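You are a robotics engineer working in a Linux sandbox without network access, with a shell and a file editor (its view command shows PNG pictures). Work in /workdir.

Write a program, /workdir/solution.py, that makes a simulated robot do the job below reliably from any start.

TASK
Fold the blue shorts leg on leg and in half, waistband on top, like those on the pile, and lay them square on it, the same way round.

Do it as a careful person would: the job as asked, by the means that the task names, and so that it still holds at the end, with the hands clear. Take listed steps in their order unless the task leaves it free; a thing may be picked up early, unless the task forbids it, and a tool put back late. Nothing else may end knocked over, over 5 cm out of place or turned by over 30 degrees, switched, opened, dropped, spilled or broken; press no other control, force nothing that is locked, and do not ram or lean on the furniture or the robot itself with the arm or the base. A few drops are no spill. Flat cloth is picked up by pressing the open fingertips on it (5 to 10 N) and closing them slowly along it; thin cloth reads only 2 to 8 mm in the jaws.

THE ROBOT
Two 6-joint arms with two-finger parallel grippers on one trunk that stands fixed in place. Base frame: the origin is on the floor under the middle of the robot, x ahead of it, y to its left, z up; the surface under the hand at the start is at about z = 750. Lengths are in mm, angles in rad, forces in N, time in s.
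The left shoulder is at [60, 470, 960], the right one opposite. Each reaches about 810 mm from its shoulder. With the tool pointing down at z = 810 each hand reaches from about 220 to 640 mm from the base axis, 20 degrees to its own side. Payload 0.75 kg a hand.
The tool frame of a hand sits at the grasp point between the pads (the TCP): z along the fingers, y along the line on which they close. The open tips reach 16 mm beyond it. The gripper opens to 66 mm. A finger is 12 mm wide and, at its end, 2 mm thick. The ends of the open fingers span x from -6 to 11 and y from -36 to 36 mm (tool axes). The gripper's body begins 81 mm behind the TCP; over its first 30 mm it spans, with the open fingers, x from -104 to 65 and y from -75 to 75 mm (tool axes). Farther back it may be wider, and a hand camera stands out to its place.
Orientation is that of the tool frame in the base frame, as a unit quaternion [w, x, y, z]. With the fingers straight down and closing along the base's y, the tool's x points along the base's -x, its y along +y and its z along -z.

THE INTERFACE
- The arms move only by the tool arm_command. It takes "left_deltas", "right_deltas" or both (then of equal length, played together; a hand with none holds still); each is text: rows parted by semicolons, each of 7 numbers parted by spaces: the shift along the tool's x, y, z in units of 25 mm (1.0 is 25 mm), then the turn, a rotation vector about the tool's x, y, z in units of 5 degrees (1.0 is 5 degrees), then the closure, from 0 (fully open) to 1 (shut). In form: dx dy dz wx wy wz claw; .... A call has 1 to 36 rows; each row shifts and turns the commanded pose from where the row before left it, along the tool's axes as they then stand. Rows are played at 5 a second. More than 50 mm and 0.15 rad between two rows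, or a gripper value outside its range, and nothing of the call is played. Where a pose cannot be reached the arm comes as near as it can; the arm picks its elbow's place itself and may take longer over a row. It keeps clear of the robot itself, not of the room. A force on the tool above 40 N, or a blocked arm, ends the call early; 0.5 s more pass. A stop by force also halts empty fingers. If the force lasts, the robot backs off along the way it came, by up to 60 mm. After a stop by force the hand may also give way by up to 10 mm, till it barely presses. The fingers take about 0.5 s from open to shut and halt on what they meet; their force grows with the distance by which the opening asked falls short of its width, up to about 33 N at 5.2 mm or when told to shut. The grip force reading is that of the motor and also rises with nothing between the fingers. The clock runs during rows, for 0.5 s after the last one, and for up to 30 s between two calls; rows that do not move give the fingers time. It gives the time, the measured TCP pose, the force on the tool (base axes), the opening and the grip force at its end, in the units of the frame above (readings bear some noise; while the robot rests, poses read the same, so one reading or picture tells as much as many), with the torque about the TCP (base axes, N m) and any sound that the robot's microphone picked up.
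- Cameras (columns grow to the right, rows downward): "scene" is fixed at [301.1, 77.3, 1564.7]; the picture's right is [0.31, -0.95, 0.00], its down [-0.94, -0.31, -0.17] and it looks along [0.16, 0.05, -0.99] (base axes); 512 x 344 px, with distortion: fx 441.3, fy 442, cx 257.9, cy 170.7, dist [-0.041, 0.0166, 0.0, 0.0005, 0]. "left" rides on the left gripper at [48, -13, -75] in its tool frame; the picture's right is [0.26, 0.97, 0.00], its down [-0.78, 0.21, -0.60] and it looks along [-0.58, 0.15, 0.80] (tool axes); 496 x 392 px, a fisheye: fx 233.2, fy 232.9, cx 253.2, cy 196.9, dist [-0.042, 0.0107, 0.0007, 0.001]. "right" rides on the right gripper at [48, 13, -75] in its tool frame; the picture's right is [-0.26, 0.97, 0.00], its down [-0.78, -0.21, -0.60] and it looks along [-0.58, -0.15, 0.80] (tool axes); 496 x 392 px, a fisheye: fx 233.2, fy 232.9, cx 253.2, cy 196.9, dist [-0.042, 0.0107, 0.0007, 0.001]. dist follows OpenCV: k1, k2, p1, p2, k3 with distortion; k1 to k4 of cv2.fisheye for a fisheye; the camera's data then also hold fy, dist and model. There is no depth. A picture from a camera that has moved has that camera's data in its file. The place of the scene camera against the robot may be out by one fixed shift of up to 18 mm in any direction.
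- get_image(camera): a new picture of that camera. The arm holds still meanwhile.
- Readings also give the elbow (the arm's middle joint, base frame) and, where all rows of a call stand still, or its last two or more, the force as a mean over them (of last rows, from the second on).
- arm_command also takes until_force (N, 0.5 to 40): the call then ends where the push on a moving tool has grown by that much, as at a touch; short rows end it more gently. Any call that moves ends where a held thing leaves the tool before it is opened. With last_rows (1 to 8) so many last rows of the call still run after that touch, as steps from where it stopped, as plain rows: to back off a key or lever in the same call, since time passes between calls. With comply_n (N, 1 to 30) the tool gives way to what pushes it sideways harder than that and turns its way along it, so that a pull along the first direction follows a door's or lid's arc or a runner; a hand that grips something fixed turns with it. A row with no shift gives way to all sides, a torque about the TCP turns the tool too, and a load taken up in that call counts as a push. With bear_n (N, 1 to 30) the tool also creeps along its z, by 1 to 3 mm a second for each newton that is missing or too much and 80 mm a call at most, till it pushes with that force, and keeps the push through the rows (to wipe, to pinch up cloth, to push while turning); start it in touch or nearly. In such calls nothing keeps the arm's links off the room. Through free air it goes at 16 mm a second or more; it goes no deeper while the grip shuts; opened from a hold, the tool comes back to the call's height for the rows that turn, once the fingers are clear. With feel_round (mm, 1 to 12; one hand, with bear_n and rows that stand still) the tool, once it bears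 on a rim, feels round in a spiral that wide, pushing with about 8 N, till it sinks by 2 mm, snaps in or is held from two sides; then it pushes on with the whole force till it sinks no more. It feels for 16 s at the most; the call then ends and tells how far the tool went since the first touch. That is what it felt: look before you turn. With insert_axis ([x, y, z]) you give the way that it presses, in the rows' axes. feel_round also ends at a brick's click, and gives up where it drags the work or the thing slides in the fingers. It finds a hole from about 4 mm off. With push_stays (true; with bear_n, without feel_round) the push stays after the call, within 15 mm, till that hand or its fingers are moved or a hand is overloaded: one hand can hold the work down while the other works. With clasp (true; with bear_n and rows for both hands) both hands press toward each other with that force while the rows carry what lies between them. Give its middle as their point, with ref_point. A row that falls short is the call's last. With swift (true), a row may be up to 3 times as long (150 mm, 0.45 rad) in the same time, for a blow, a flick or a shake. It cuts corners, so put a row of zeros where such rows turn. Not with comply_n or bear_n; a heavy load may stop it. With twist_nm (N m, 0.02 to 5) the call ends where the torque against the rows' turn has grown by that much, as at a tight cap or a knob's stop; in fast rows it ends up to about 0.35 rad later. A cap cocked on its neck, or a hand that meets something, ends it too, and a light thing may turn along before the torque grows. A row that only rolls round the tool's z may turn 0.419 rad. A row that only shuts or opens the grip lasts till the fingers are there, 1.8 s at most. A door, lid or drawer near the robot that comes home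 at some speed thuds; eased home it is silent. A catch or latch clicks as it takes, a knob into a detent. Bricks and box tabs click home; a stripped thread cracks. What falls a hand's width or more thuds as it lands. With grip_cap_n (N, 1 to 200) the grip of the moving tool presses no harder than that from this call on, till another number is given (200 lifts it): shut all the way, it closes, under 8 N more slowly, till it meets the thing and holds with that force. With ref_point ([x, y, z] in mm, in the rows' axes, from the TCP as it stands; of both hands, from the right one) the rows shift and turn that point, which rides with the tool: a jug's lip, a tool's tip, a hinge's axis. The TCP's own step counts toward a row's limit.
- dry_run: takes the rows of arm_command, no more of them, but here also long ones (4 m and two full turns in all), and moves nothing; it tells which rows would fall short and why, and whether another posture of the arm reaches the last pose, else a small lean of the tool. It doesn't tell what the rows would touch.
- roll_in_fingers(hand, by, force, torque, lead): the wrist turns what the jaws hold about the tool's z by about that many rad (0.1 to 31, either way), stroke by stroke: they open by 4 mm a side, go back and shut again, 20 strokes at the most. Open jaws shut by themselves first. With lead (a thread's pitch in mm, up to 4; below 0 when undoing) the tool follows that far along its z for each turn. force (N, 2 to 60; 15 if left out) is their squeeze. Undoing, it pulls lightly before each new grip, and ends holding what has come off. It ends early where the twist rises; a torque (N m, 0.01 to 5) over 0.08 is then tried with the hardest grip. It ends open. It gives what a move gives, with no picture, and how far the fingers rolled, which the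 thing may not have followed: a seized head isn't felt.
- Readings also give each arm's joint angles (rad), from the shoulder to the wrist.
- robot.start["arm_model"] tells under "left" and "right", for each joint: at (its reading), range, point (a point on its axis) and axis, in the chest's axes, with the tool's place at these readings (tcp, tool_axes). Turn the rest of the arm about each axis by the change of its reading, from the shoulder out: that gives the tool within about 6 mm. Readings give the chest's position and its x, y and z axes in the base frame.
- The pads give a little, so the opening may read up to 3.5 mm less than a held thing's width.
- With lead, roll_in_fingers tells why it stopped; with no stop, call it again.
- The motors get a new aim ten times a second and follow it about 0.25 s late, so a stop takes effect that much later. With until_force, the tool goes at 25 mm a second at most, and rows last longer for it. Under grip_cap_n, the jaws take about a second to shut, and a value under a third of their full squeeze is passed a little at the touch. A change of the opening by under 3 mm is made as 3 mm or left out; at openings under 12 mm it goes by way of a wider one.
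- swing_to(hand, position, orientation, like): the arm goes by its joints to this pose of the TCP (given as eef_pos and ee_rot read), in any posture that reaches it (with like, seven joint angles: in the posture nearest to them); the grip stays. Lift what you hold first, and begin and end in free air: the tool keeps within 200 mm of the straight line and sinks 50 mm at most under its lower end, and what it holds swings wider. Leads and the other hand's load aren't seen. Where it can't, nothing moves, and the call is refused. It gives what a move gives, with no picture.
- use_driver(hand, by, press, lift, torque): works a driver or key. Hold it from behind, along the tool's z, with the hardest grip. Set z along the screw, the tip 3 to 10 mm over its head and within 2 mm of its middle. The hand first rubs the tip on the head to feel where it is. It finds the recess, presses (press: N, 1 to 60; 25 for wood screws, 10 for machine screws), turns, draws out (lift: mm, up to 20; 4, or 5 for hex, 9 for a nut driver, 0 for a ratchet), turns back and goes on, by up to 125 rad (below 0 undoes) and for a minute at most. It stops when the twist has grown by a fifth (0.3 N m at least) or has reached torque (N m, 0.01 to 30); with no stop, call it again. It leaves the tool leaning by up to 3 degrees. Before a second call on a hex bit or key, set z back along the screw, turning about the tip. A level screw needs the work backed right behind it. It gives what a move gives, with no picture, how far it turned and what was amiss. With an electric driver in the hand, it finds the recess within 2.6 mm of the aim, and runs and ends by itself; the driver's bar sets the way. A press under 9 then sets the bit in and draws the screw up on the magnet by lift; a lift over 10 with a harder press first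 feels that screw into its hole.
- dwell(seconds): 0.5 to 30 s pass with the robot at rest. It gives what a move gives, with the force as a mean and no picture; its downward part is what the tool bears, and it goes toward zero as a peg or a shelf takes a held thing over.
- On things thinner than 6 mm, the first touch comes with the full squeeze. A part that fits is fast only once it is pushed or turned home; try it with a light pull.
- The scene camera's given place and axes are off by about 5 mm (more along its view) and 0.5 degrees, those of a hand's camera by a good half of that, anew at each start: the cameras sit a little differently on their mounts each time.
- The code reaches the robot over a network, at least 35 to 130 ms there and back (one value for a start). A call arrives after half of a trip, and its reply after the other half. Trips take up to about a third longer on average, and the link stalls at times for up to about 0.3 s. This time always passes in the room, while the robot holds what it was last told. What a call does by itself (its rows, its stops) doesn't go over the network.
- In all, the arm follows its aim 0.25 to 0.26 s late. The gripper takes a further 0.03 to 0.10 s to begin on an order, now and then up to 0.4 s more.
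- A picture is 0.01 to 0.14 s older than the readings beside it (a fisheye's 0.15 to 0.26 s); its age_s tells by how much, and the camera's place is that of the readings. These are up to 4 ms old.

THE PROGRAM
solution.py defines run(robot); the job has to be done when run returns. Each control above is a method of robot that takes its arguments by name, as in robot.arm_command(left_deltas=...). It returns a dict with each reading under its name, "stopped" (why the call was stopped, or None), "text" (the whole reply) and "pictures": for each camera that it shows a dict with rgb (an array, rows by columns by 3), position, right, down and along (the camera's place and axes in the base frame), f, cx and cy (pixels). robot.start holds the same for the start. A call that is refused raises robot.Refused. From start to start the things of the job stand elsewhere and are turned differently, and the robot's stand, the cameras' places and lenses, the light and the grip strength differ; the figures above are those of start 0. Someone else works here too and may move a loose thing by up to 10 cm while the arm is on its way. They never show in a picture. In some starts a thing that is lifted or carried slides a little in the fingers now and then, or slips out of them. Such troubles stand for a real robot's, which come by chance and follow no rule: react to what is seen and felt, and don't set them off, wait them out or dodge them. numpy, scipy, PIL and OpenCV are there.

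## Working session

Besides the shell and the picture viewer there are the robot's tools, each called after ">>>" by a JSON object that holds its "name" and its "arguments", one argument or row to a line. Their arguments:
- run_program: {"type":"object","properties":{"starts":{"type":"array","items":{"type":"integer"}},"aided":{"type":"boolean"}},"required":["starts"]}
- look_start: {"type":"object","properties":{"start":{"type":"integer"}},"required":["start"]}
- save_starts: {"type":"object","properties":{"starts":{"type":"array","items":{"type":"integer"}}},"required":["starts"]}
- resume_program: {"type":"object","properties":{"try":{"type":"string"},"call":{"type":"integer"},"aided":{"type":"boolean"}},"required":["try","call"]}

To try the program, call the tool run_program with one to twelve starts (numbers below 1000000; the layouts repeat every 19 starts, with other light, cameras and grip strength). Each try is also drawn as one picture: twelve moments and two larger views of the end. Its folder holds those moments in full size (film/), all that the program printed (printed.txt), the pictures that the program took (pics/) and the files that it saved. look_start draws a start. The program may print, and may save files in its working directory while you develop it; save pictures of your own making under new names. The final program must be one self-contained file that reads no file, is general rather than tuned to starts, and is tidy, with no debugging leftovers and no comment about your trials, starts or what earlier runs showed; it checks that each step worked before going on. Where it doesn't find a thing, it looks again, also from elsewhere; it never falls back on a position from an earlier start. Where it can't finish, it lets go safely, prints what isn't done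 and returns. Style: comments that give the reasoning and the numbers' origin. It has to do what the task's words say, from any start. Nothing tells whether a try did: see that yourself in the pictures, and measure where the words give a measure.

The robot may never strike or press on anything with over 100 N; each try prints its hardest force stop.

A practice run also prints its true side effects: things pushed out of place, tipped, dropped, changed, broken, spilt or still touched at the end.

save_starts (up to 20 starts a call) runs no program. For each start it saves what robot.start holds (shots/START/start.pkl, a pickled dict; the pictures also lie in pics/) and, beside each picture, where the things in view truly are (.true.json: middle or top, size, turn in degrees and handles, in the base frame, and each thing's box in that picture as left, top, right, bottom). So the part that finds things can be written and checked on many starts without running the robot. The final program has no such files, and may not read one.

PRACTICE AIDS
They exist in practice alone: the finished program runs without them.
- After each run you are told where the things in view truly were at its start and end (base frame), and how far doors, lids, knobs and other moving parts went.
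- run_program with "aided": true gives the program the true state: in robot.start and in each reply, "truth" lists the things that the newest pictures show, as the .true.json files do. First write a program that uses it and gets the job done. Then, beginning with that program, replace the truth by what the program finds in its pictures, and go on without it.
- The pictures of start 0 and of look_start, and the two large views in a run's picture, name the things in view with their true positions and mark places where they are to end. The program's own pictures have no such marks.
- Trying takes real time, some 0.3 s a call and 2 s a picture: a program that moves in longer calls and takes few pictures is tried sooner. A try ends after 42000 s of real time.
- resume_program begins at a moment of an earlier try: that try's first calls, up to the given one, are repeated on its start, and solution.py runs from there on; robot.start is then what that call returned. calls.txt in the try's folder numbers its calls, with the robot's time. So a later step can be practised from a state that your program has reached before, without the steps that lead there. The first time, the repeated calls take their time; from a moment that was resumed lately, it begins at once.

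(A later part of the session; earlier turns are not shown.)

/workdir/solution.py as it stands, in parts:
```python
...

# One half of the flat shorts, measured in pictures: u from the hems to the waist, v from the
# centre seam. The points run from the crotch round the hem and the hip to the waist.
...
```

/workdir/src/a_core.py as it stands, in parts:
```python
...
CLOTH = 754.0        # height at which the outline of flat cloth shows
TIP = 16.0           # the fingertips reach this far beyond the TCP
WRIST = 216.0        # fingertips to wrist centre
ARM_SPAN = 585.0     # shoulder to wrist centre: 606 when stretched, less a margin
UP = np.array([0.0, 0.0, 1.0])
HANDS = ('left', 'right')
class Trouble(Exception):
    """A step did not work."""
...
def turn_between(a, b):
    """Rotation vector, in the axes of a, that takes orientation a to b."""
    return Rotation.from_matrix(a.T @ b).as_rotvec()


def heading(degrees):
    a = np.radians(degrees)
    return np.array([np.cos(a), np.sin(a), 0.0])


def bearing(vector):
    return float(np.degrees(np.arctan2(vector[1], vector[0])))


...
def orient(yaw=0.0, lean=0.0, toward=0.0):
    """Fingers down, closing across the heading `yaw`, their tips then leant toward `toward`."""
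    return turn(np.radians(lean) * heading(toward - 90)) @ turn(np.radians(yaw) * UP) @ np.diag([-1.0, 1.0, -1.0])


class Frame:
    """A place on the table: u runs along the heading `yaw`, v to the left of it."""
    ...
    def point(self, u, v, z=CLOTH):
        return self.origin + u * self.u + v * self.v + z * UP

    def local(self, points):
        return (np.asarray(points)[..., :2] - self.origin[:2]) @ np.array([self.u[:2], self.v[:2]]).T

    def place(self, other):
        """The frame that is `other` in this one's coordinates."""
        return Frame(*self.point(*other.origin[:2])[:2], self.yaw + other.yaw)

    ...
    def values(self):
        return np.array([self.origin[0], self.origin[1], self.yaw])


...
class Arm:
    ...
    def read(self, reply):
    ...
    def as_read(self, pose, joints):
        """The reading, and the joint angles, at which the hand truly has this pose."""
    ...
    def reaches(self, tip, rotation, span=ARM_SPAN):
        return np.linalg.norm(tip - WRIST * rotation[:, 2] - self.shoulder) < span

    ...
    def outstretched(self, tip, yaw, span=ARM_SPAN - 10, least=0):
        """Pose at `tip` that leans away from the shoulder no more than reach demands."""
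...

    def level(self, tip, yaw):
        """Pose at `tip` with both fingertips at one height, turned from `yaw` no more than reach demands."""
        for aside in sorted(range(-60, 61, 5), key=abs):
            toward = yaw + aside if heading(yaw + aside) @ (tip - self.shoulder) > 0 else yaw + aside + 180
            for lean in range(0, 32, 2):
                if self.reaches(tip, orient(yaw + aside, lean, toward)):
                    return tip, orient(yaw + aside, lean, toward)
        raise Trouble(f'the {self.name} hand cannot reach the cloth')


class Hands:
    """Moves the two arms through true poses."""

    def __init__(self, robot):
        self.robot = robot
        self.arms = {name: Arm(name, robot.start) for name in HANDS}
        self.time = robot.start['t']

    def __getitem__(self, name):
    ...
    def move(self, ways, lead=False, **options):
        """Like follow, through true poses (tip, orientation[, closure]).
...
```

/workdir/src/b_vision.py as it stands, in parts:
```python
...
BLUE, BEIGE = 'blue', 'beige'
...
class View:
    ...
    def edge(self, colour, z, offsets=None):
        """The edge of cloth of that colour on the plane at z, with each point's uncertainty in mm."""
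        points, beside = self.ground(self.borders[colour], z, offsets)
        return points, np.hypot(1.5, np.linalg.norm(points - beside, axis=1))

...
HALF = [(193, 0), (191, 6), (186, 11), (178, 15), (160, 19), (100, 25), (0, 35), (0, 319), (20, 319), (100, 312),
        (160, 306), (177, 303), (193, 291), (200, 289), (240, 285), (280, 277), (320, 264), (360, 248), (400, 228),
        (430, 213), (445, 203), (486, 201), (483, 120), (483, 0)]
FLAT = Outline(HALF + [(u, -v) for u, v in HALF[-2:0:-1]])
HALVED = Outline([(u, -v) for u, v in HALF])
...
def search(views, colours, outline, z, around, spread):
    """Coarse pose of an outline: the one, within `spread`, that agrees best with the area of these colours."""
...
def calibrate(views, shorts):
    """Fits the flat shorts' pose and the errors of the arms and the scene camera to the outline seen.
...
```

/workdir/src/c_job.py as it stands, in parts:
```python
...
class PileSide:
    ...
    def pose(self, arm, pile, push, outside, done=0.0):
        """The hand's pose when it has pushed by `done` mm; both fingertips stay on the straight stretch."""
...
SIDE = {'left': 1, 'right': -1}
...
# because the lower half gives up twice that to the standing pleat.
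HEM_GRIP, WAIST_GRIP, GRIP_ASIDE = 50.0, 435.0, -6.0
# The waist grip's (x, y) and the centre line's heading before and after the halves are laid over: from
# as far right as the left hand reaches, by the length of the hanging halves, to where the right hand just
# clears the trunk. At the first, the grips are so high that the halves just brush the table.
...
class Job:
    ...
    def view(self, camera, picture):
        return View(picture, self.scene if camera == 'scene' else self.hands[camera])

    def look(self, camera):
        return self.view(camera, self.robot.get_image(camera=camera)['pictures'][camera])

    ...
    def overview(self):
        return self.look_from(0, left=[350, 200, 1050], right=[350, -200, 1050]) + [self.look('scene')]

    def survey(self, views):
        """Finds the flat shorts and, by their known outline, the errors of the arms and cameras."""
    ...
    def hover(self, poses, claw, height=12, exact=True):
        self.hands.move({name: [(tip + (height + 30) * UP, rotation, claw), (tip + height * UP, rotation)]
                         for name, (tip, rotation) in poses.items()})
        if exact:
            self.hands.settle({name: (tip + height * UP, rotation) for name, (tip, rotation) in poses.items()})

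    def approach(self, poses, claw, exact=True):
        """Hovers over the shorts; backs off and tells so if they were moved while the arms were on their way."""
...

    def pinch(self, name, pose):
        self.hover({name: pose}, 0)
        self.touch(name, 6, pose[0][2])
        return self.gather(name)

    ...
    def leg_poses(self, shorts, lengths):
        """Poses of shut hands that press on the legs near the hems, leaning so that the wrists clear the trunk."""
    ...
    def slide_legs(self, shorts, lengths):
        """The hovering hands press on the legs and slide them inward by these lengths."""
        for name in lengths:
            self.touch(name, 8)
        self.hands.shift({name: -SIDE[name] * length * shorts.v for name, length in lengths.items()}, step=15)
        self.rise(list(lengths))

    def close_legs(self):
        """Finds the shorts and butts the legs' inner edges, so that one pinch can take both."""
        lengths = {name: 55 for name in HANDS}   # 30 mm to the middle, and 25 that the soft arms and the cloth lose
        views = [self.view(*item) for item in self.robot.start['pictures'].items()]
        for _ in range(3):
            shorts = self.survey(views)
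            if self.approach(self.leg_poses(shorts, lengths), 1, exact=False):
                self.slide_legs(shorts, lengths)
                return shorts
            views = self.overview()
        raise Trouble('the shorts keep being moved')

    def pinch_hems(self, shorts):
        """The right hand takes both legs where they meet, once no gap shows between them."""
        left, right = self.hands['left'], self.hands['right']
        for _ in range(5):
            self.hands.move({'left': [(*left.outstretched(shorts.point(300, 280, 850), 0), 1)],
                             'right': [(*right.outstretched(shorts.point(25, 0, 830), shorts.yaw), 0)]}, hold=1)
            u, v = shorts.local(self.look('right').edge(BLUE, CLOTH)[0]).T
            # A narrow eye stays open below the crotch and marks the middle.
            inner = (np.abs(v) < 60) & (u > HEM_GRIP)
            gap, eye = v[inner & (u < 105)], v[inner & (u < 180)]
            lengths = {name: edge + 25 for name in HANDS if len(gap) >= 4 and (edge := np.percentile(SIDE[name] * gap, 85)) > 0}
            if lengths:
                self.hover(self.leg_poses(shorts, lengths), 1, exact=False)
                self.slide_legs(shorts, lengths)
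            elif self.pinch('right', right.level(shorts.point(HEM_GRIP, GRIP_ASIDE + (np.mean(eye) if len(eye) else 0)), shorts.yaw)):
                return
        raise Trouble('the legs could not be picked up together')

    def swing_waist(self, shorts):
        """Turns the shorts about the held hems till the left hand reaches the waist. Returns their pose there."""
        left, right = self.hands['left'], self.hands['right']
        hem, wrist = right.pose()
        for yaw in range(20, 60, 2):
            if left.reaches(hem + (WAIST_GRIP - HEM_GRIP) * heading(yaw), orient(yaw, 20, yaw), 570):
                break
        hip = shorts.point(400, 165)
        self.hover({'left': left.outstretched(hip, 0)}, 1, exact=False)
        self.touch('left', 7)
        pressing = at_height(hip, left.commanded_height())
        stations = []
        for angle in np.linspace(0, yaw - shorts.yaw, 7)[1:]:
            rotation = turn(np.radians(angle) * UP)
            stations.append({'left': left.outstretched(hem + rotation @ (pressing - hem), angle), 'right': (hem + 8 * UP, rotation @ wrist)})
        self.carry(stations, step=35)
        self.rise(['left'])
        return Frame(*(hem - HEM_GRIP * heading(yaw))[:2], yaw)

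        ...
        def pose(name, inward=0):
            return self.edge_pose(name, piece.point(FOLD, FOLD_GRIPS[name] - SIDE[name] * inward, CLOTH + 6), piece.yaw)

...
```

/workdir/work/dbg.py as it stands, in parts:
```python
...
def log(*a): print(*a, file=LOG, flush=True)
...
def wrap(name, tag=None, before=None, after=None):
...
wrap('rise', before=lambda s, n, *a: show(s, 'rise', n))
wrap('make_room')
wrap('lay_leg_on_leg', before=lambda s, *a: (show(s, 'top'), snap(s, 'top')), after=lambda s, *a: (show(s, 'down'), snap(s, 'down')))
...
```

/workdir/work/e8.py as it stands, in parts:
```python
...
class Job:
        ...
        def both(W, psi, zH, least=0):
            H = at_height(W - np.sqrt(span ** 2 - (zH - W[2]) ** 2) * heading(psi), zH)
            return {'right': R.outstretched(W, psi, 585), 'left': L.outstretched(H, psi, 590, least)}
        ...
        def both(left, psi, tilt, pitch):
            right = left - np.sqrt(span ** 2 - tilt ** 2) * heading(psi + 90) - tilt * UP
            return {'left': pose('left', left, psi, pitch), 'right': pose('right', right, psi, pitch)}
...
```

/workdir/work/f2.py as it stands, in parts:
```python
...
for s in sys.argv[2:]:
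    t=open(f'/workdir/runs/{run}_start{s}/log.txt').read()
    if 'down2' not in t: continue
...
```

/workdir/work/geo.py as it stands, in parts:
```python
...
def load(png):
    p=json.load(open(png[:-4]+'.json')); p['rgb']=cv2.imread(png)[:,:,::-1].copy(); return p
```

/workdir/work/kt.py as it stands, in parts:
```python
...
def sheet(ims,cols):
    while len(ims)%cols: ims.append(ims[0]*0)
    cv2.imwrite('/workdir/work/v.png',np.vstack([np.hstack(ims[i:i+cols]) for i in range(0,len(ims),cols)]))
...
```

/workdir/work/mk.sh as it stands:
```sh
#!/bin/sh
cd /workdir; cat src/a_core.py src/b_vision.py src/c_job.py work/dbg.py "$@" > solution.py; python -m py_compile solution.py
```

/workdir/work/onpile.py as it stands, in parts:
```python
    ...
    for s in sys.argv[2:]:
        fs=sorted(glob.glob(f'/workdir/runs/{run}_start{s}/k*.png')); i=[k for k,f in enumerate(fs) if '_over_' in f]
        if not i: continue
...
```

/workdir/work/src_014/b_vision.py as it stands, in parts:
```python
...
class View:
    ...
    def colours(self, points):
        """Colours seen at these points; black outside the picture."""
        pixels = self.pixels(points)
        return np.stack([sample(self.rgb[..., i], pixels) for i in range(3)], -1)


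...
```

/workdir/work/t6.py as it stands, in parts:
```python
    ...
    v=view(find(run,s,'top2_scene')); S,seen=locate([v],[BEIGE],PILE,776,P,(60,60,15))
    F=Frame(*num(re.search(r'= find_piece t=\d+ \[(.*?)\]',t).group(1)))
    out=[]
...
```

View /workdir/work/v.png

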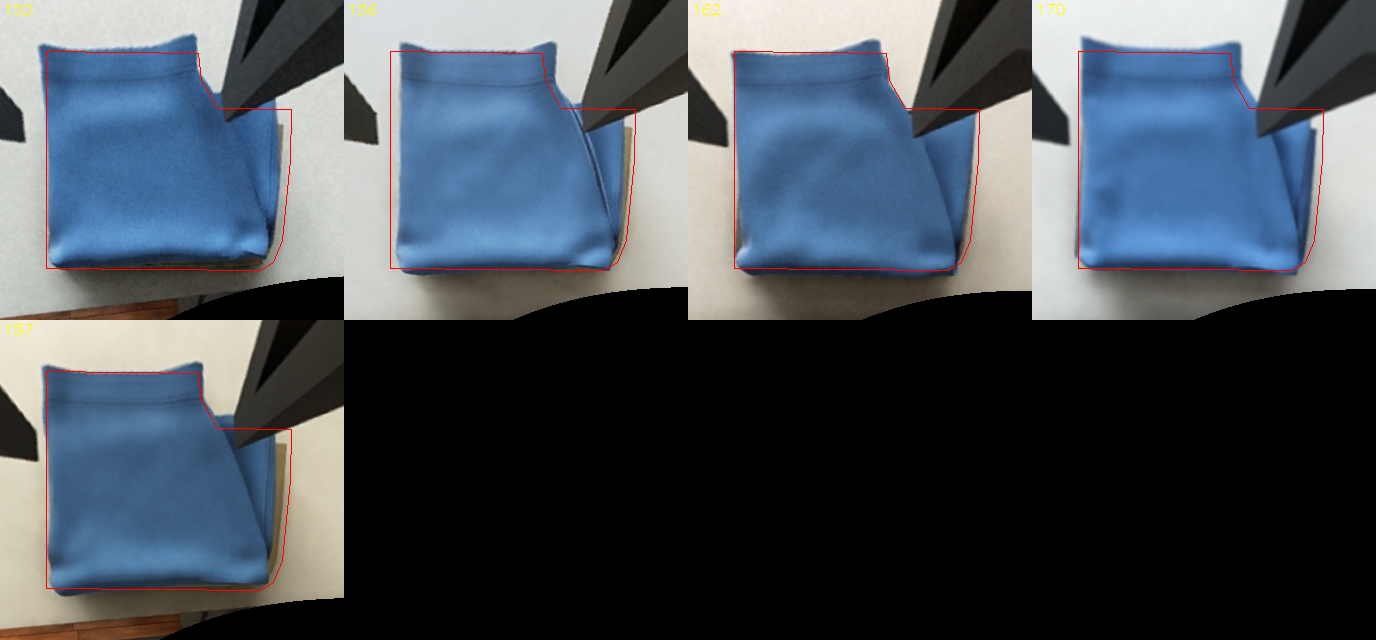

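```bash
cd /workdir; sed -n 1,40p runs/015_start169/text.txt | cut -c1-420; for s in 152 156 162 170 157; do echo == $s; grep '>>' runs/015_start$s/text.txt | cut -c1-260 | sort | uniq -c | sort -rn | head -12; done
```

```text
3.9 3 [] | l want=[ 362.  278. 1003.] read=[ 364.  275. 1001.] true=[366. 279. 998.] F=[ 8. -5.  1.] gap=66.1 | r want=[ 378.   -6. 1004.] read=[376.  -8. 992.] true=[375. -19. 989.] F=[ 2.  1. -4.] gap=66.1
6.0 6 [] | l want=[223. 273. 873.] read=[226. 273. 874.] true=[228. 276. 871.] F=[ 5. -6. -1.] gap=66.1 | r want=[237.  -9. 871.] read=[239.  -9. 871.] true=[239. -24. 869.] F=[ 2.  4. -1.] gap=66.1
9.0 4 [] | l want=[239. 272. 770.] read=[243. 268. 774.] true=[245. 273. 770.] F=[ 2. -1.  4.] gap=0.0 | r want=[260. -13. 769.] read=[261. -11. 776.] true=[256. -20. 773.] F=[0. 2. 4.] gap=0.0
11.3 7 ['bear_n', 'insert_axis'] | l want=[239. 272. 770.] read=[243. 268. 756.] true=[245. 273. 752.] F=[ 1. -1.  4.] gap=0.0
12.7 4 ['bear_n', 'insert_axis'] | l want=[239. 272. 747.] read=[244. 267. 753.] true=[246. 272. 749.] F=[-3.  3. 18.] gap=0.0
14.1 4 ['bear_n', 'insert_axis'] | l want=[239. 272. 744.] read=[244. 268. 753.] true=[246. 272. 749.] F=[-1. -0. 10.] gap=0.0
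16.1 7 ['bear_n', 'insert_axis'] | r want=[260. -13. 769.] read=[261.  -9. 757.] true=[256. -18. 754.] F=[-3. -7. 12.] gap=0.0
17.5 4 ['bear_n', 'insert_axis'] | r want=[260. -13. 747.] read=[261.  -9. 757.] true=[256. -18. 754.] F=[-4. -6. 11.] gap=0.0
18.9 4 [] | l want=[241. 217. 744.] read=[247. 217. 753.] true=[249. 222. 749.] F=[-3.  8. 13.] gap=0.0 | r want=[257.  42. 747.] read=[265.  43. 758.] true=[261.  32. 755.] F=[ -4. -11.  10.] gap=0.0
19.8 2 [] | l want=[241. 217. 814.] read=[239. 220. 812.] true=[242. 224. 808.] F=[-1.  1. -5.] gap=0.0 | r want=[257.  42. 817.] read=[256.  36. 804.] true=[254.  25. 800.] F=[ 0.  1. -6.] gap=0.0
22.2 9 [] | l want=[488. 412. 853.] read=[488. 406. 857.] true=[489. 413. 854.] F=[-9.  0.  0.] gap=0.0 | r want=[223. 137. 835.] read=[224. 141. 850.] true=[229. 130. 845.] F=[ -4. -16.  -0.] gap=66.1
23.8 4 [] | r want=[246. 129. 768.] read=[249. 134. 783.] true=[257. 122. 781.] F=[ -2. -12.   3.] gap=66.1
24.8 1 [] | r want=[243. 123. 753.] read=[249. 137. 781.] true=[257. 125. 779.] F=[1. 5. 9.] gap=66.1
   >> right hand out of reach, approached as far as the arm can: row 1 (row 1: the arm would meet the robot's body; short by 14.0 mm and 0.035 rad)
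25.5 1 [] | r want=[239. 114. 740.] read=[249. 138. 781.] true=[257. 125. 778.] F=[ 2. 11.  9.] gap=66.1
   >> right hand out of reach, approached as far as the arm can: row 1 (row 1: the arm would meet the robot's body; short by 15.0 mm and 0.035 rad)
26.3 1 [] | r want=[236. 105. 728.] read=[249. 138. 781.] true=[257. 125. 778.] F=[ 2. 10.  9.] gap=66.1
   >> right hand out of reach, approached as far as the arm can: row 2 (row 2: the arm would meet the robot's body; short by 0.0 mm and 0.0 rad)
27.3 7 ['bear_n', 'insert_axis'] | r want=[249. 138. 781.] read=[249. 138. 781.] true=[257. 125. 779.] F=[ 3. 10.  9.] gap=66.1
28.7 4 ['bear_n', 'insert_axis'] | r want=[249. 138. 774.] read=[249. 138. 781.] true=[257. 125. 779.] F=[3. 9. 9.] gap=66.1
30.1 4 ['bear_n', 'insert_axis'] | r want=[249. 138. 774.] read=[249. 137. 781.] true=[257. 125. 778.] F=[2. 8. 8.] gap=66.1
31.4 4 ['bear_n', 'insert_axis'] | r want=[249. 138. 774.] read=[249. 137. 781.] true=[257. 125. 778.] F=[2. 7. 8.] gap=66.1
32.8 4 ['bear_n', 'insert_axis'] | r want=[249. 138. 774.] read=[249. 137. 781.] true=[257. 125. 778.] F=[2. 8. 9.] gap=66.1
   >> right hand out of reach, approached as far as the arm can: row 4 (row 4: the arm would meet the robot's body; short by 0.0 mm and 0.0 rad)
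34.2 4 ['bear_n', 'insert_axis'] | r want=[249. 138. 774.] read=[249. 137. 781.] true=[257. 125. 779.] F=[2. 8. 9.] gap=66.1
36.4 8 ['bear_n', 'insert_axis'] | r want=[249. 138. 774.] read=[249. 137. 781.] true=[257. 125. 778.] F=[ 2. 12. 10.] gap=0.0
37.6 1 [] | r want=[249. 138. 773.] read=[249. 136. 780.] true=[257. 124. 778.] F=[ 3. 12.  9.] gap=65.7
38.8 2 [] | r want=[249. 138. 833.] read=[248. 127. 809.] true=[255. 115. 807.] F=[ 1.  0. -5.] gap=65.7
40.2 4 [] | l want=[488. 412. 853.] read=[490. 407. 857.] true=[491. 414. 854.] F=[-4.  0.  1.] gap=0.0 | r want=[223. 137. 835.] read=[220. 141. 839.] true=[225. 129. 834.] F=[ 4. 19. -1.] gap=65.7
41.7 4 [] | r want=[246. 128. 768.] read=[246. 134. 788.] true=[253. 122. 786.] F=[ -3. -17.   2.] gap=65.7
42.5 1 [] | r want=[246. 122. 748.] read=[246. 135. 780.] true=[254. 123. 778.] F=[-1.  1.  9.] gap=65.7
   >> right hand out of reach, approached as far as the arm can: row 1 (row 1: the arm would meet the robot's body; short by 14.0 mm and 0.035 rad)
43.3 1 [] | r want=[246. 115. 736.] read=[246. 135. 780.] true=[254. 123. 777.] F=[-1.  1. 10.] gap=65.7
   >> right hand out of reach, approached as far as the arm can: row 1 (row 1: the arm would meet the robot's body; short by 14.0 mm and 0.035 rad)
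44.0 1 [] | r want=[246. 108. 725.] read=[246. 135. 780.] true=[254. 123. 778.] F=[-1. -1. 10.] gap=65.7
46.0 7 ['bear_n', 'insert_axis'] | r want=[246. 135. 780.] read=[246. 135. 780.] true=[254. 123. 778.] F=[-1. -2.  9.] gap=65.7
47.4 4 ['bear_n', 'insert_axis'] | r want=[246. 135. 773.] read=[246. 135. 780.] true=[254. 123. 778.] F=[-0. -3.  8.] gap=65.7
48.8 4 ['bear_n', 'insert_axis'] | r want=[246. 135. 773.] read=[246. 135. 780.] true=[254. 123. 778.] F=[-1. -4.  9.] gap=65.7
50.2 4 ['bear_n', 'insert_axis'] | r want=[246. 135. 773.] read=[246. 135. 780.] true=[254. 123. 778.] F=[-0. -3.  9.] gap=65.7
51.5 4 ['bear_n', 'insert_axis'] | r want=[246. 135. 773.] read=[246. 135. 780.] true=[254. 123. 778.] F=[ 0. -5. 10.] gap=65.7
== 152
== 156
== 162
== 170
== 157
```

```bash
cd /workdir; cat > work/probe_body.py <<'E'

def run(robot):
    hands = Hands(robot); arm = hands['right']
    out = open('probe.txt', 'w')
    def dry(poses):
        rows = []; old_tip, old = arm.command
        for tip, rotation in poses:
            shift = old.T @ (tip - old_tip - TIP * (rotation - old)[:, 2]) / 25
            rows.append(' '.join('%.4f' % v for v in (*shift, *np.degrees(turn_between(old, rotation)) / 5, 0)))
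            old_tip, old = tip, rotation
        return robot.dry_run(right_deltas='; '.join(rows))
    first = True
    for tip in ([249, 137, 745.], [240, 150, 745.], [225, 110, 745.]):
        tip = np.array(tip)
        for aside in (3, 13, 18, 23, 33, 43):
            line = []
            for lean in (8, 12, 16, 20, 24, 28):
                R = orient(aside, lean, aside)
                w = tip - WRIST * R[:, 2]; d = np.linalg.norm(w - arm.shoulder)
                if d > 612: line.append(f'{lean}:-'); continue
                r = dry([(tip + [40, -60, 100], orient(aside, 10, aside)), (tip + [0, 0, 30], R), (tip, R)])
                if first: print({k: v for k, v in r.items() if k != 'pictures'}); first = False
                t = r['text']
                line.append(f"{lean}:d{d:.0f},x{w[0]:.0f},{'BODY' if 'body' in t else 'short' if 'short by' in t else 'ok'}")
                print(tip, aside, lean, t.replace('\n', ' | ')[:400], file=out, flush=True)
            print(tip, aside, *line)
E
cat src/a_core.py work/probe_body.py > solution.py
```

```text
(no output)
```

>>> {"name": "run_program", "arguments": {
  "starts": [169],
  "aided": true
}}

```text
start 169: the program ran to its end; ended at 6 s after 81 calls; force stops 0; side effects: none; picture: runs/016_start169/film.png
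truly, at the start (base frame, mm): blue shorts middle [448.0, 135.0, 753.0], its own corners (two of the hem, then the upper outer ends) [[227.0, -194.0, 756.0], [194.0, 439.0, 756.0], [679.0, 346.0, 757.0], [699.0, -47.0, 760.0]], the middle of its top edge [689.0, 147.0, 753.0], 100% lying open
truly, at the end (base frame, mm): blue shorts middle [448.0, 135.0, 753.0], its own corners (two of the hem, then the upper outer ends) [[227.0, -194.0, 756.0], [194.0, 439.0, 756.0], [679.0, 346.0, 757.0], [699.0, -47.0, 760.0]], the middle of its top edge [689.0, 147.0, 753.0], 100% lying open
ure reaches the last pose from here)', 'right hand would fall short': 'row 2, 3 (row 2: joint 2 at its end (1 is at the shoulder); short by 18.0 mm and 0.035 rad; no clear posture reaches the last pose from here)', 'truth': [{'name': 'blue shorts', 'centre': [448.0, 135.0, 753.0], 'corners': [[679.0, 346.0, 757.0], [194.0, 439.0, 756.0], [227.0, -194.0, 756.0], [699.0, -47.0, 760.0]], 'top_z': 767.0, 'own_corners': [[227.0, -194.0, 756.0], [194.0, 439.0, 756.0], [679.0, 346.0, 757.0], [699.0, -47.0, 760.0]], 'lies_open': 1.0, 'neck': [689.0, 147.0, 753.0]}]}
[249. 137. 745.] 3 8:- 12:- 16:- 20:- 24:d611,x161,short 28:d609,x148,short
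[249. 137. 745.] 13 8:- 12:- 16:d608,x191,short 20:d602,x177,BODY 24:d597,x163,BODY 28:d592,x150,BODY
[249. 137. 745.] 18 8:- 12:d611,x206,short 16:d604,x192,short 20:d596,x179,BODY 24:d590,x165,BODY 28:d584,x153,BODY
[249. 137. 745.] 23 8:- 12:d608,x208,short 16:d599,x194,BODY 20:d591,x181,BODY 24:d583,x168,BODY 28:d576,x156,BODY
[249. 137. 745.] 33 8:- 12:d602,x211,ok 16:d591,x199,BODY 20:d581,x187,BODY 24:d571,x175,BODY 28:d562,x164,BODY
[249. 137. 745.] 43 8:d610,x227,short 12:d597,x216,ok 16:d585,x205,ok 20:d573,x195,BODY 24:d562,x185,BODY 28:d551,x175,BODY
[240. 150. 745.] 3 8:- 12:- 16:- 20:- 24:- 28:-
[240. 150. 745.] 13 8:- 12:- 16:- 20:- 24:d608,x154,short 28:d603,x141,BODY
[240. 150. 745.] 18 8:- 12:- 16:- 20:d607,x170,short 24:d601,x156,BODY 28:d595,x144,BODY
[240. 150. 745.] 23 8:- 12:- 16:d610,x185,short 20:d602,x172,BODY 24:d594,x159,BODY 28:d587,x147,BODY
[240. 150. 745.] 33 8:- 12:- 16:d602,x190,BODY 20:d592,x178,BODY 24:d582,x166,BODY 28:d573,x155,BODY
[240. 150. 745.] 43 8:- 12:d608,x207,short 16:d595,x196,BODY 20:d584,x186,BODY 24:d572,x176,BODY 28:d562,x166,BODY
[225. 110. 745.] 3 8:d594,x195,ok 12:d590,x180,BODY 16:d587,x166,BODY 20:d584,x151,BODY 24:d581,x137,BODY 28:d579,x124,BODY
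[225. 110. 745.] 13 8:d589,x196,BODY 12:d583,x181,BODY 16:d577,x167,BODY 20:d571,x153,BODY 24:d566,x139,BODY 28:d562,x126,BODY
[225. 110. 745.] 18 8:d587,x196,BODY 12:d579,x182,BODY 16:d572,x168,BODY 20:d565,x155,BODY 24:d559,x141,BODY 28:d554,x129,BODY
[225. 110. 745.] 23 8:d585,x197,BODY 12:d576,x184,BODY 16:d568,x170,BODY 20:d560,x157,BODY 24:d553,x144,BODY 28:d546,x132,BODY
[225. 110. 745.] 33 8:d581,x200,BODY 12:d570,x187,BODY 16:d560,x175,BODY 20:d550,x163,BODY 24:d540,x151,BODY 28:d532,x140,BODY
[225. 110. 745.] 43 8:d578,x203,BODY 12:d565,x192,BODY 16:d553,x181,BODY 20:d541,x171,BODY 24:d530,x161,BODY 28:d520,x151,BODY
```

```bash
cd /workdir; python - <<'E'
p='src/a_core.py'; s=open(p).read()
old=s[s.index("    def level(self, tip, yaw):"):s.index("class Hands:")]
new='''    def level(self, tip, yaw, most=60):
        """Pose at `tip` with both fingertips at one height, turned from `yaw` by as few degrees as will do, or None."""
        for aside in sorted(range(-most, most + 1, 5), key=abs):
            toward = yaw + aside if heading(yaw + aside) @ (tip - self.shoulder) > 0 else yaw + aside + 180
            leans = [orient(yaw + aside, lean, toward) for lean in range(0, 32, 2)]
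            rotation = next((rotation for rotation in leans if self.reaches(tip, rotation)), None)
            if rotation is not None:
                told = self.as_read((tip, rotation), self.joints)[0]
                if (told[0] - WRIST * told[1][:, 2])[0] > WRIST_AHEAD:
                    return tip, rotation
        return None


'''
s=s.replace(old,new)
s=s.replace("UP = np.array","WRIST_AHEAD = 212.0  # the wrist of an arm that reaches across keeps its forearm off the trunk from x = 205 on\nUP = np.array")
open(p,'w').write(s)
p='src/c_job.py'; s=open(p).read()
s=s.replace('''    def pinch(self, name, pose):
        self.hover''','''    def pinch(self, name, pose):
        if pose is None:
            raise Trouble(f'the {name} hand cannot reach the cloth')
        self.hover''')
old=s[s.index("    def close_legs(self):"):s.index("    def pinch_hems(self, shorts):")]
new='''    def meeting_line(self, shorts):
        """Where the legs are to meet: on the centre line, bent at the crotch as far as the right hand's reach demands."""
        for bend in (0, 5, 10, 15):
            line = shorts.place(Frame(CROTCH, 0, bend)).place(Frame(-CROTCH, 0, 0))
            if self.hands['right'].level(line.point(HEM_GRIP, 0), line.yaw, 20 - bend):
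                break
        return line

    def close_legs(self):
        """Finds the shorts and butts the legs' inner edges, so that one pinch can take both. Returns their pose."""
        views = [self.view(*item) for item in self.robot.start['pictures'].items()]
        for _ in range(3):
            shorts = self.survey(views)
            aside = shorts.local(self.meeting_line(shorts).point(HEM_GRIP, 0))[1]
            # 30 mm to the middle, and 25 that the soft arms and the cloth lose.
            lengths = {name: 55 - SIDE[name] * aside for name in HANDS}
            if self.approach(self.leg_poses(shorts, lengths), 1, exact=False):
                self.slide_legs(shorts, lengths)
                return shorts
            views = self.overview()
        raise Trouble('the shorts keep being moved')

'''
s=s.replace(old,new)
old=s[s.index("    def pinch_hems(self, shorts):"):s.index("    def swing_waist")]
new='''    def pinch_hems(self, shorts):
        """The right hand takes both legs where they meet, once no gap shows between them."""
        left, right, line = self.hands['left'], self.hands['right'], self.meeting_line(shorts)
        for _ in range(5):
            self.hands.move({'left': [(*left.outstretched(shorts.point(300, 280, 850), 0), 1)],
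                             'right': [(*right.outstretched(line.point(25, 0, 830), line.yaw), 0)]}, hold=1)
            u, v = line.local(self.look('right').edge(BLUE, CLOTH)[0]).T
            # A narrow eye stays open below the crotch and marks the middle.
            inner = (np.abs(v) < 60) & (u > HEM_GRIP)
            gap, eye = v[inner & (u < 105)], v[inner & (u < 180)]
            lengths = {name: edge + 25 for name in HANDS if len(gap) >= 4 and (edge := np.percentile(SIDE[name] * gap, 85)) > 0}
            if lengths:
                self.hover(self.leg_poses(shorts, lengths), 1, exact=False)
                self.slide_legs(shorts, lengths)
            elif self.pinch('right', right.level(line.point(HEM_GRIP, GRIP_ASIDE + (np.mean(eye) if len(eye) else 0)), line.yaw)):
                return
        raise Trouble('the legs could not be picked up together')

'''
s=s.replace(old,new)
s=s.replace("HEM_GRIP, WAIST_GRIP, GRIP_ASIDE = 50.0, 435.0, -6.0\n","HEM_GRIP, WAIST_GRIP, GRIP_ASIDE = 50.0, 435.0, -6.0\nCROTCH = HALF[0][0]\n")
open(p,'w').write(s)
p='work/dbg.py'; s=open(p).read()
s=s.replace("wrap('make_room')","wrap('make_room'); wrap('meeting_line')")
open(p,'w').write(s)
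E
work/mk.sh; cd /tmp; cat > /tmp/lv.py <<'E'
import pickle,json,time
exec(open('/workdir/src/a_core.py').read()+open('/workdir/src/b_vision.py').read()+open('/workdir/src/c_job.py').read())
for s in range(19):
    st=pickle.load(open(f'/workdir/shots/{s}/start.pkl','rb'))
    class R: start=st
    j=Job(R); vs=[j.view(*i) for i in st['pictures'].items()]
    sh,_=calibrate(vs,search(vs,[BLUE],FLAT,CLOTH,Frame(250,0,0),(150,250,40)))
    t=time.time(); l=j.meeting_line(sh); p=j.hands['right'].level(l.point(HEM_GRIP,GRIP_ASIDE),l.yaw)
    print(s,sh.values().round(),'bend',round(l.yaw-sh.yaw),p[0].round(),'aside',round(bearing(p[1][:,1])-90-sh.yaw),'lean',round(np.degrees(np.arccos(-p[1][2,2]))),round(time.time()-t,2))
E
python /tmp/lv.py; cd /workdir/work; python kt.py 015 gap 1.0 150,450,-50,300,754 3 169 152 162 2>&1 | tail -3
```

```text
0 [260. 122.   3.] bend 0 [311. 119. 754.] aside 15 lean 26 0.02
1 [ 253. -148.    8.] bend 0 [ 303. -147.  754.] aside 0 lean 0 0.01
2 [222.  69.  -2.] bend 0 [272.  61. 754.] aside 0 lean 0 0.01
3 [260. 120.   3.] bend 0 [310. 116. 754.] aside 15 lean 24 0.02
4 [207. -82.   3.] bend 0 [257. -85. 754.] aside 0 lean 0 0.01
5 [247.  89.   3.] bend 0 [297.  86. 754.] aside 0 lean 14 0.01
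6 [213.  69.   3.] bend 0 [263.  65. 754.] aside 0 lean 0 0.01
7 [211.  43.   3.] bend 0 [261.  40. 754.] aside 0 lean 0 0.01
8 [189.  21.  -0.] bend 0 [239.  15. 754.] aside 0 lean 0 0.01
9 [197.  44.   3.] bend 0 [248.  41. 754.] aside 0 lean 0 0.01
10 [204.  67.   3.] bend 0 [254.  64. 754.] aside 0 lean 0 0.01
11 [205. -79.   3.] bend 0 [255. -82. 754.] aside 0 lean 0 0.01
12 [229. -13.   0.] bend 0 [279. -19. 754.] aside 0 lean 0 0.01
13 [222.  43.   1.] bend 0 [273.  38. 754.] aside 0 lean 0 0.01
14 [ 207. -114.    3.] bend 0 [ 257. -117.  754.] aside 0 lean 0 0.01
15 [191.  -7.   2.] bend 0 [241. -12. 754.] aside 0 lean 0 0.01
16 [231. -18.  -0.] bend 0 [281. -24. 754.] aside 0 lean 0 0.01
17 [205. 127.   3.] bend 10 [259.  99. 754.] aside 10 lean 10 0.04
18 [203.  72.   3.] bend 0 [253.  69. 754.] aside 0 lean 0 0.01
    return _nx.concatenate(arrs, 0, dtype=dtype, casting=casting)
           ~~~~~~~~~~~~~~~^^^^^^^^^^^^^^^^^^^^^^^^^^^^^^^^^^^^^^^
ValueError: need at least one array to concatenate
```

View /workdir/work/v.png

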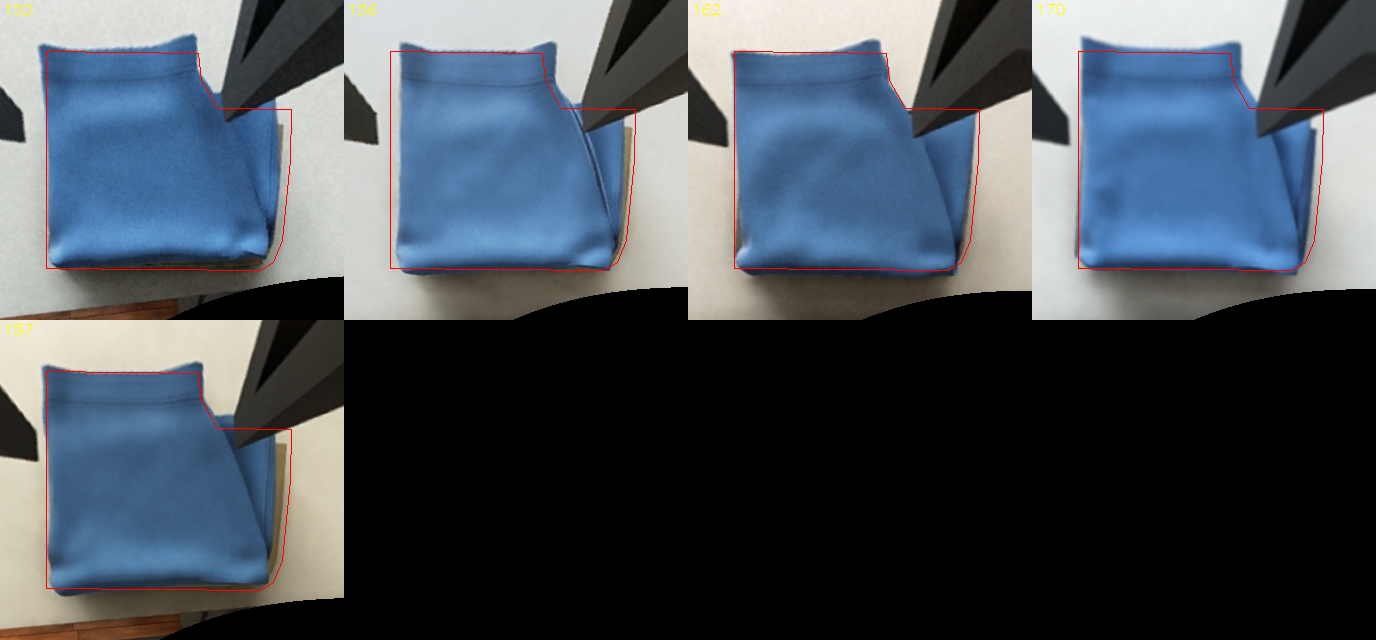

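```bash
cd /workdir/work; cat kt.py; sed -i "s/if '_over_' in f/if '_over_' in f or 'down2' in f/" onpile.py; for r in 013 014; do python onpile.py $r $(ls -d ../runs/${r}_start* | sed 's/.*start//'); done; grep -H '^span' ../runs/01[345]_start*/log.txt | cut -c9-60; diff <(sed -n '/def pinch_fold/,/def work/p' src_014/c_job.py) <(sed -n '/def pinch_fold/,/def work/p' ../src/c_job.py) | grep '^<' | head -90
```

```text
"""kt.py RUN tags res x0,x1,y0,y1,z cols starts... : rectified top views of the k-pictures"""
import sys,glob,pickle,cv2,numpy as np
ns={}; exec(open('/workdir/src/a_core.py').read()+open('/workdir/src/b_vision.py').read(),ns)
ns['View'].colours=lambda self,points: np.stack([ns['sample'](self.rgb[...,i],self.pixels(points)) for i in range(3)],-1)
def view(f):
    p=pickle.load(open(f[:-4]+'.pkl','rb')); p['rgb']=cv2.imread(f)[...,::-1]; return ns['View'](p,ns['SceneMount']())
def find(run,s,t):
    t,_,i=t.partition(':'); l=sorted(glob.glob(f'/workdir/runs/{run}_start{s}/k*_{t}.png')); return l[min(int(i or 0),len(l)-1)] if l else None
def top(v,x0,x1,y0,y1,z,res):
    X,Y=np.meshgrid(np.arange(x1,x0,-res),np.arange(y1,y0,-res),indexing='ij')
    im=np.ascontiguousarray(np.clip(v.colours(np.stack([X,Y,X*0+z],-1))*(1.0),0,255).astype('u1')[...,::-1])
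    for x in range(-1000,1000,100):
        if x0<x<x1: r=int((x1-x)/res); cv2.line(im,(0,r),(8,r),(0,255,255)); cv2.putText(im,str(x),(10,r+4),0,0.35,(0,0,255))
    for y in range(-1000,1000,100):
        if y0<y<y1: c=int((y1-y)/res); cv2.line(im,(c,0),(c,8),(0,255,255)); cv2.putText(im,str(y),(c-10,20),0,0.35,(0,0,255))
    return im
def sheet(ims,cols):
    while len(ims)%cols: ims.append(ims[0]*0)
    cv2.imwrite('/workdir/work/v.png',np.vstack([np.hstack(ims[i:i+cols]) for i in range(0,len(ims),cols)]))
if __name__=='__main__':
    run,tags,res=sys.argv[1],sys.argv[2].split(','),float(sys.argv[3]); box=list(map(float,sys.argv[4].split(','))); ims=[]
    for s in sys.argv[6:]:
        for t in tags:
            f=find(run,s,t)
            if not f: continue
            im=top(view(f),*box,res); cv2.putText(im,f'{s} {t}',(30,im.shape[0]-6),0,0.45,(0,255,255)); ims.append(im)
    sheet(ims,int(sys.argv[5]))
119 hems [[43, -149], [79, -112]] waist [[138, -10], [131, -22]] neck [112. 166.] top 818.0 mid [-20.  26.]
120 hems [[36, -108], [51, -112]] waist [[125, -71], [120, -51]] neck [120. 127.] top 840.0 mid [-40.   5.]
121 hems [[46, -148], [81, -116]] waist [[135, -45], [131, -56]] neck [132. 135.] top 819.0 mid [-17.  12.]
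122 hems [[64, -124], [78, -122]] waist [[157, -29], [144, -22]] neck [139. 167.] top 821.0 mid [-6. 27.]
123 hems [[21, -98], [59, -45]] waist [[75, -212], [122, -196]] neck [206. -62.] top 826.0 mid [ -8. -38.]
125 hems [[42, -136], [55, -115]] waist [[139, -37], [120, -57]] neck [132. 134.] top 822.0 mid [-24.  21.]
126 hems [[63, -74], [65, -92]] waist [[138, -27], [123, -44]] neck [122. 149.] top 840.0 mid [-31.  24.]
127 hems [[65, -68], [64, -82]] waist [[137, -28], [124, -42]] neck [125. 151.] top 841.0 mid [-30.  28.]
128 hems [[90, -151], [97, -106]] waist [[151, -2], [162, -42]] neck [149. 153.] top 826.0 mid [13. 24.]
129 hems [[-10, -104], [-4, -147]] waist [[92, -90], [74, -117]] neck [116.  75.] top 827.0 mid [-62.  -4.]
134 hems [[36, -140], [60, -123]] waist [[140, -33], [122, -67]] neck [132. 127.] top 819.0 mid [-20.  14.]
136 hems [[30, -165], [60, -145]] waist [[135, -35], [127, -44]] neck [126. 151.] top 827.0 mid [-18.  14.]
120 hems [[50, -143], [62, -148]] waist [[138, -43], [130, -33]] neck [128. 152.] top 823.0 mid [-15.  10.]
122 hems [[47, -151], [73, -126]] waist [[135, -38], [139, -37]] neck [137. 154.] top 823.0 mid [-10.  19.]
123 hems [[58, -142], [102, -119]] waist [[130, -50], [138, -15]] neck [126. 150.] top 821.0 mid [-11.  22.]
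126 hems [[63, -147], [78, -122]] waist [[143, -40], [133, -64]] neck [139. 129.] top 821.0 mid [-9. 14.]
127 hems [[64, -145], [88, -107]] waist [[147, -36], [145, -36]] neck [139. 156.] top 820.0 mid [-3. 22.]
128 hems [[53, -159], [80, -123]] waist [[148, -8], [144, -42]] neck [135. 154.] top 819.0 mid [-5. 21.]
129 hems [[36, -134], [50, -146]] waist [[143, -4], [149, -8]] neck [131. 184.] top 818.0 mid [-12.  30.]
134 hems [[46, -150], [51, -132]] waist [[139, -31], [129, -61]] neck [136. 134.] top 822.0 mid [-17.  15.]
013_start119/log.txt:span 217.19188086959292
013_start120/log.txt:span 232.62951543820373
013_start121/log.txt:span 232.4829765167551
013_start122/log.txt:span 214.54810662669775
013_start123/log.txt:span 231.98656355399098
013_start125/log.txt:span 221.66609341136413
013_start126/log.txt:span 229.20796265479868
013_start127/log.txt:span 223.3256072206593
013_start128/log.txt:span 209.84627906150635
013_start129/log.txt:span 223.85253025235662
013_start134/log.txt:span 216.5866025448594
013_start136/log.txt:span 216.19874635683098
014_start120/log.txt:span 222.3564576486793
014_start122/log.txt:span 219.46063456069825
014_start123/log.txt:span 218.3493970369368
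014_start126/log.txt:span 219.56175893917606
014_start127/log.txt:span 222.0949152453947
014_start128/log.txt:span 220.6987680276372
014_start129/log.txt:span 208.03716609263444
014_start134/log.txt:span 222.8480488877679
015_start152/log.txt:span 221.54363705454443 [384.8 
015_start156/log.txt:span 219.40479909717763 [390.4 
015_start157/log.txt:span 217.63215496794612 [382.4 
015_start162/log.txt:span 216.40184951288788 [381.3 
015_start170/log.txt:span 221.37327798380366 [390.4 
<         def pose(name, more=0):
<             v = -INSET[name] - more if name == 'left' else INSET[name] + more - WIDTH
<             return self.edge_pose(name, piece.point(FOLD + (LAY2['skew'] if name == 'left' else 0), v, CLOTH + 6), piece.yaw)
< 
<         self.hover({name: pose(name) for name in HANDS}, 0)
<             if not (self.gather(name) or any(self.pinch(name, pose(name, more)) for more in (10, 20))):
<     def make_room(self, piece):
<         """Presses on the halved shorts and slides them clear of the parking place."""
<         seam = np.array([piece.point(u, 0) for u in range(0, 480, 20)])
<         by = next(by for by in range(0, 600, 10) if PARKED.local(seam - by * piece.v)[:, 1].max() < -100
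<                   and PILE.distance(PARKED.local(seam - by * piece.v)).min() > 40)
<         poses = {}
<         for name, spot in ROOM.items():
<             tip = piece.point(*spot, CLOTH + 6)
<             far = tip - by * piece.v if name == 'left' else tip
<             poses[name] = (tip, self.edge_pose(name, far, piece.yaw)[1] if len(ROOM) == 1 else self.hands[name].outstretched(far, piece.yaw, 560)[1])
<         self.hover(poses, len(ROOM) - 1, exact=False)
<         for name in poses:
<             self.touch(name, 7, CLOTH + 6)
<         self.hands.shift({name: -(by + 15) * piece.v for name in poses}, step=25)
<         self.rise(list(poses))
<         return Frame(*piece.point(0, -by)[:2], piece.yaw)
< 
<     def fold_line(self, left, yaw, span, tilt, pitch):
<         right = left - np.sqrt(span ** 2 - tilt ** 2) * heading(yaw + 90) - tilt * UP
<         return {'left': self.edge_pose('left', left, yaw, pitch), 'right': self.edge_pose('right', right, yaw, pitch)}
< 
<     def fold_onto(self, piece, pile):
<         """Lifts the fold line, so that legs and seat hang face to face, and lays them on the pile, legs below."""
<         self.pinch_fold(piece)
<         span, yaw = np.linalg.norm((left - right)[:2]), bearing(left - right) - 90
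<         self.carry([self.fold_line(left + 60 * UP, yaw, span, 0, 0)])
<         tilt, pitch, v = LAY2['tilt'], LAY2['pitch'], 152 - INSET['left']
<         start = pile.point(LAY2['start'], v, LAY2['high'] + tilt / 2)
<         self.carry([self.fold_line(at_height(left, 940), yaw, span, tilt / 2, 5),
<                     self.fold_line(at_height(left + (start - left) / 4, 1060), yaw + (pile.yaw - yaw) / 4, span, tilt, 15),
<                     self.fold_line(at_height(start - 20 * pile.u, 1050), pile.yaw, span, tilt, pitch)])
<         self.carry([self.fold_line(start - LAG * UP, pile.yaw, span, tilt, pitch)], hold=2)
<         self.lay_on_pile(pile, span, start, pile.point(-136 + PLEAT, v, LAY2['low']))
<         self.release(-LAY2['sweep'] * pile.u)
<         self.hands.move({'right': [([330, -250, 1000], orient(), 0)]})
<     def lay_on_pile(self, pile, span, start, end):
<             high = 1 - share + 0.12 * np.sin(np.pi * share)
<             left = at_height(start + (end - start) * share, end[2] + (start[2] - end[2]) * high)
<             return self.fold_line(left, pile.yaw - share, span, LAY2['tilt'] * high, 7 + (LAY2['pitch'] - 7) * (1 - share))
```

View /workdir/work/v.png

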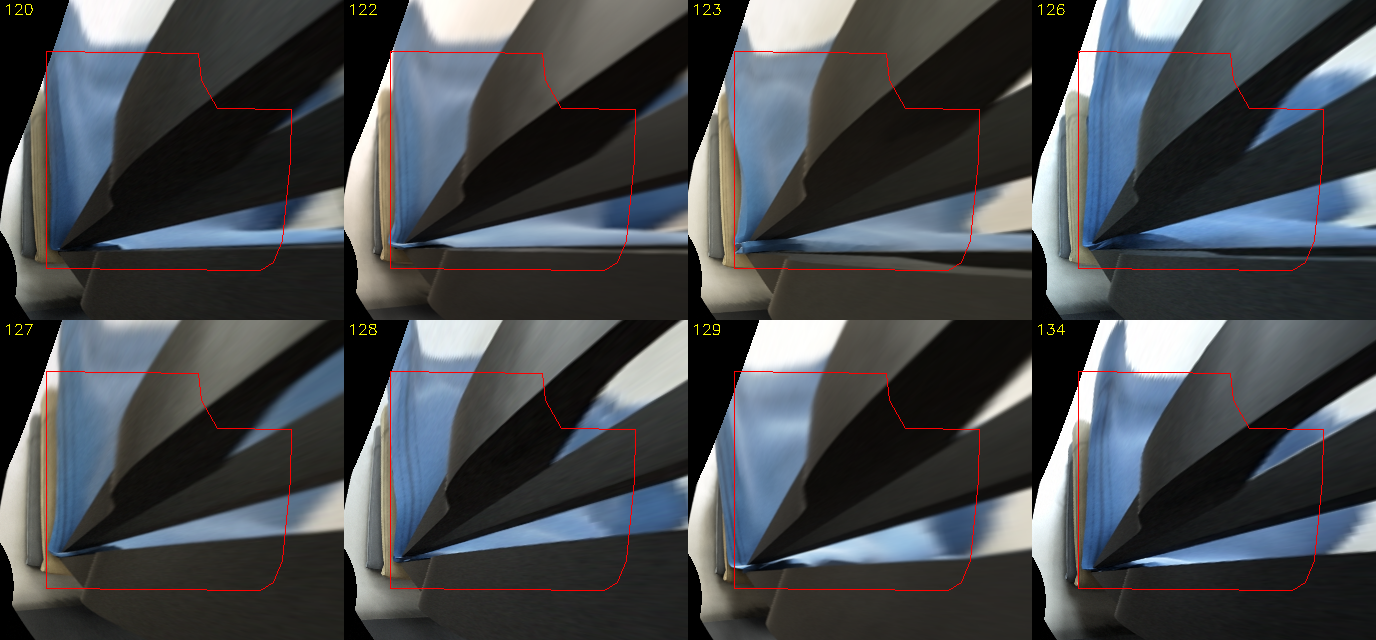

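```bash
cd /workdir/work; python - <<'E'
import json,glob
for s in (4,10,5):
    for t in json.load(open(f'/workdir/shots/{s}/pics/000_left.true.json'))['things']:
        if 'beige' in t['name']: print({k:v for k,v in t.items()})
E
cat > pc.py <<'E'
"""pc.py RUN starts: the halved piece before the second fold, in its fitted frame"""
from kt import *
import re
globals().update(ns)
ims=[]; run=sys.argv[1]
for s in sys.argv[2:]:
    L=open(f'/workdir/runs/{run}_start{s}/log.txt').read()
    m=re.findall(r'= find_piece t=\d+ \[(.*?)\]',L)
    if not m: continue
    F=Frame(*map(float,m[-1].split())); f=sorted(glob.glob(f'/workdir/runs/{run}_start{s}/k*_piece_scene.png'))[-1]
    f=sorted(glob.glob(f'/workdir/runs/{run}_start{s}/k*_piece_right.png'))[-1]; res=1.25
    U,V=np.meshgrid(np.arange(520,-40,-res),np.arange(50,-360,-res),indexing='ij')
    im=np.ascontiguousarray(np.clip(view(f).colours(F.origin+U[...,None]*F.u+V[...,None]*F.v+[0,0,762])*1.2,0,255).astype('u1')[...,::-1])
    cv2.polylines(im,[np.int32([((50-v)/res,(520-u)/res) for u,v in HALVED.corners])],True,(0,0,255))
    b=[t for t in pickle.load(open(f[:-4]+'.pkl','rb'))['truth'] if 'own_corners' in t][0]
    print(s,F.local(b['own_corners']).round().astype(int).tolist(),F.local(b['neck']).round())
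    cv2.putText(im,s,(3,14),0,0.5,(0,255,255)); ims.append(im)
sheet(ims,5)
E
python pc.py 015 152 156 162 170 157
```

```text
{'name': 'folded beige shorts', 'centre': [427.0, 616.0, 774.0], 'size': [317.0, 278.0, 16.0], 'yaw': -90.0, 'tilt': 0, 'foot_top_z': [766.0, 782.0], 'box': [325, 80, 463, 226]}
152 [[1, -293], [16, -278], [478, -191], [478, -189]] [468.   2.]
156 [[-2, -281], [6, -287], [479, -184], [475, -182]] [470.   6.]
162 [[14, -292], [14, -291], [479, -176], [491, -177]] [477.  10.]
170 [[8, -297], [18, -299], [488, -178], [487, -185]] [473.   9.]
157 [[-2, -285], [12, -292], [483, -179], [478, -185]] [468.  10.]
```

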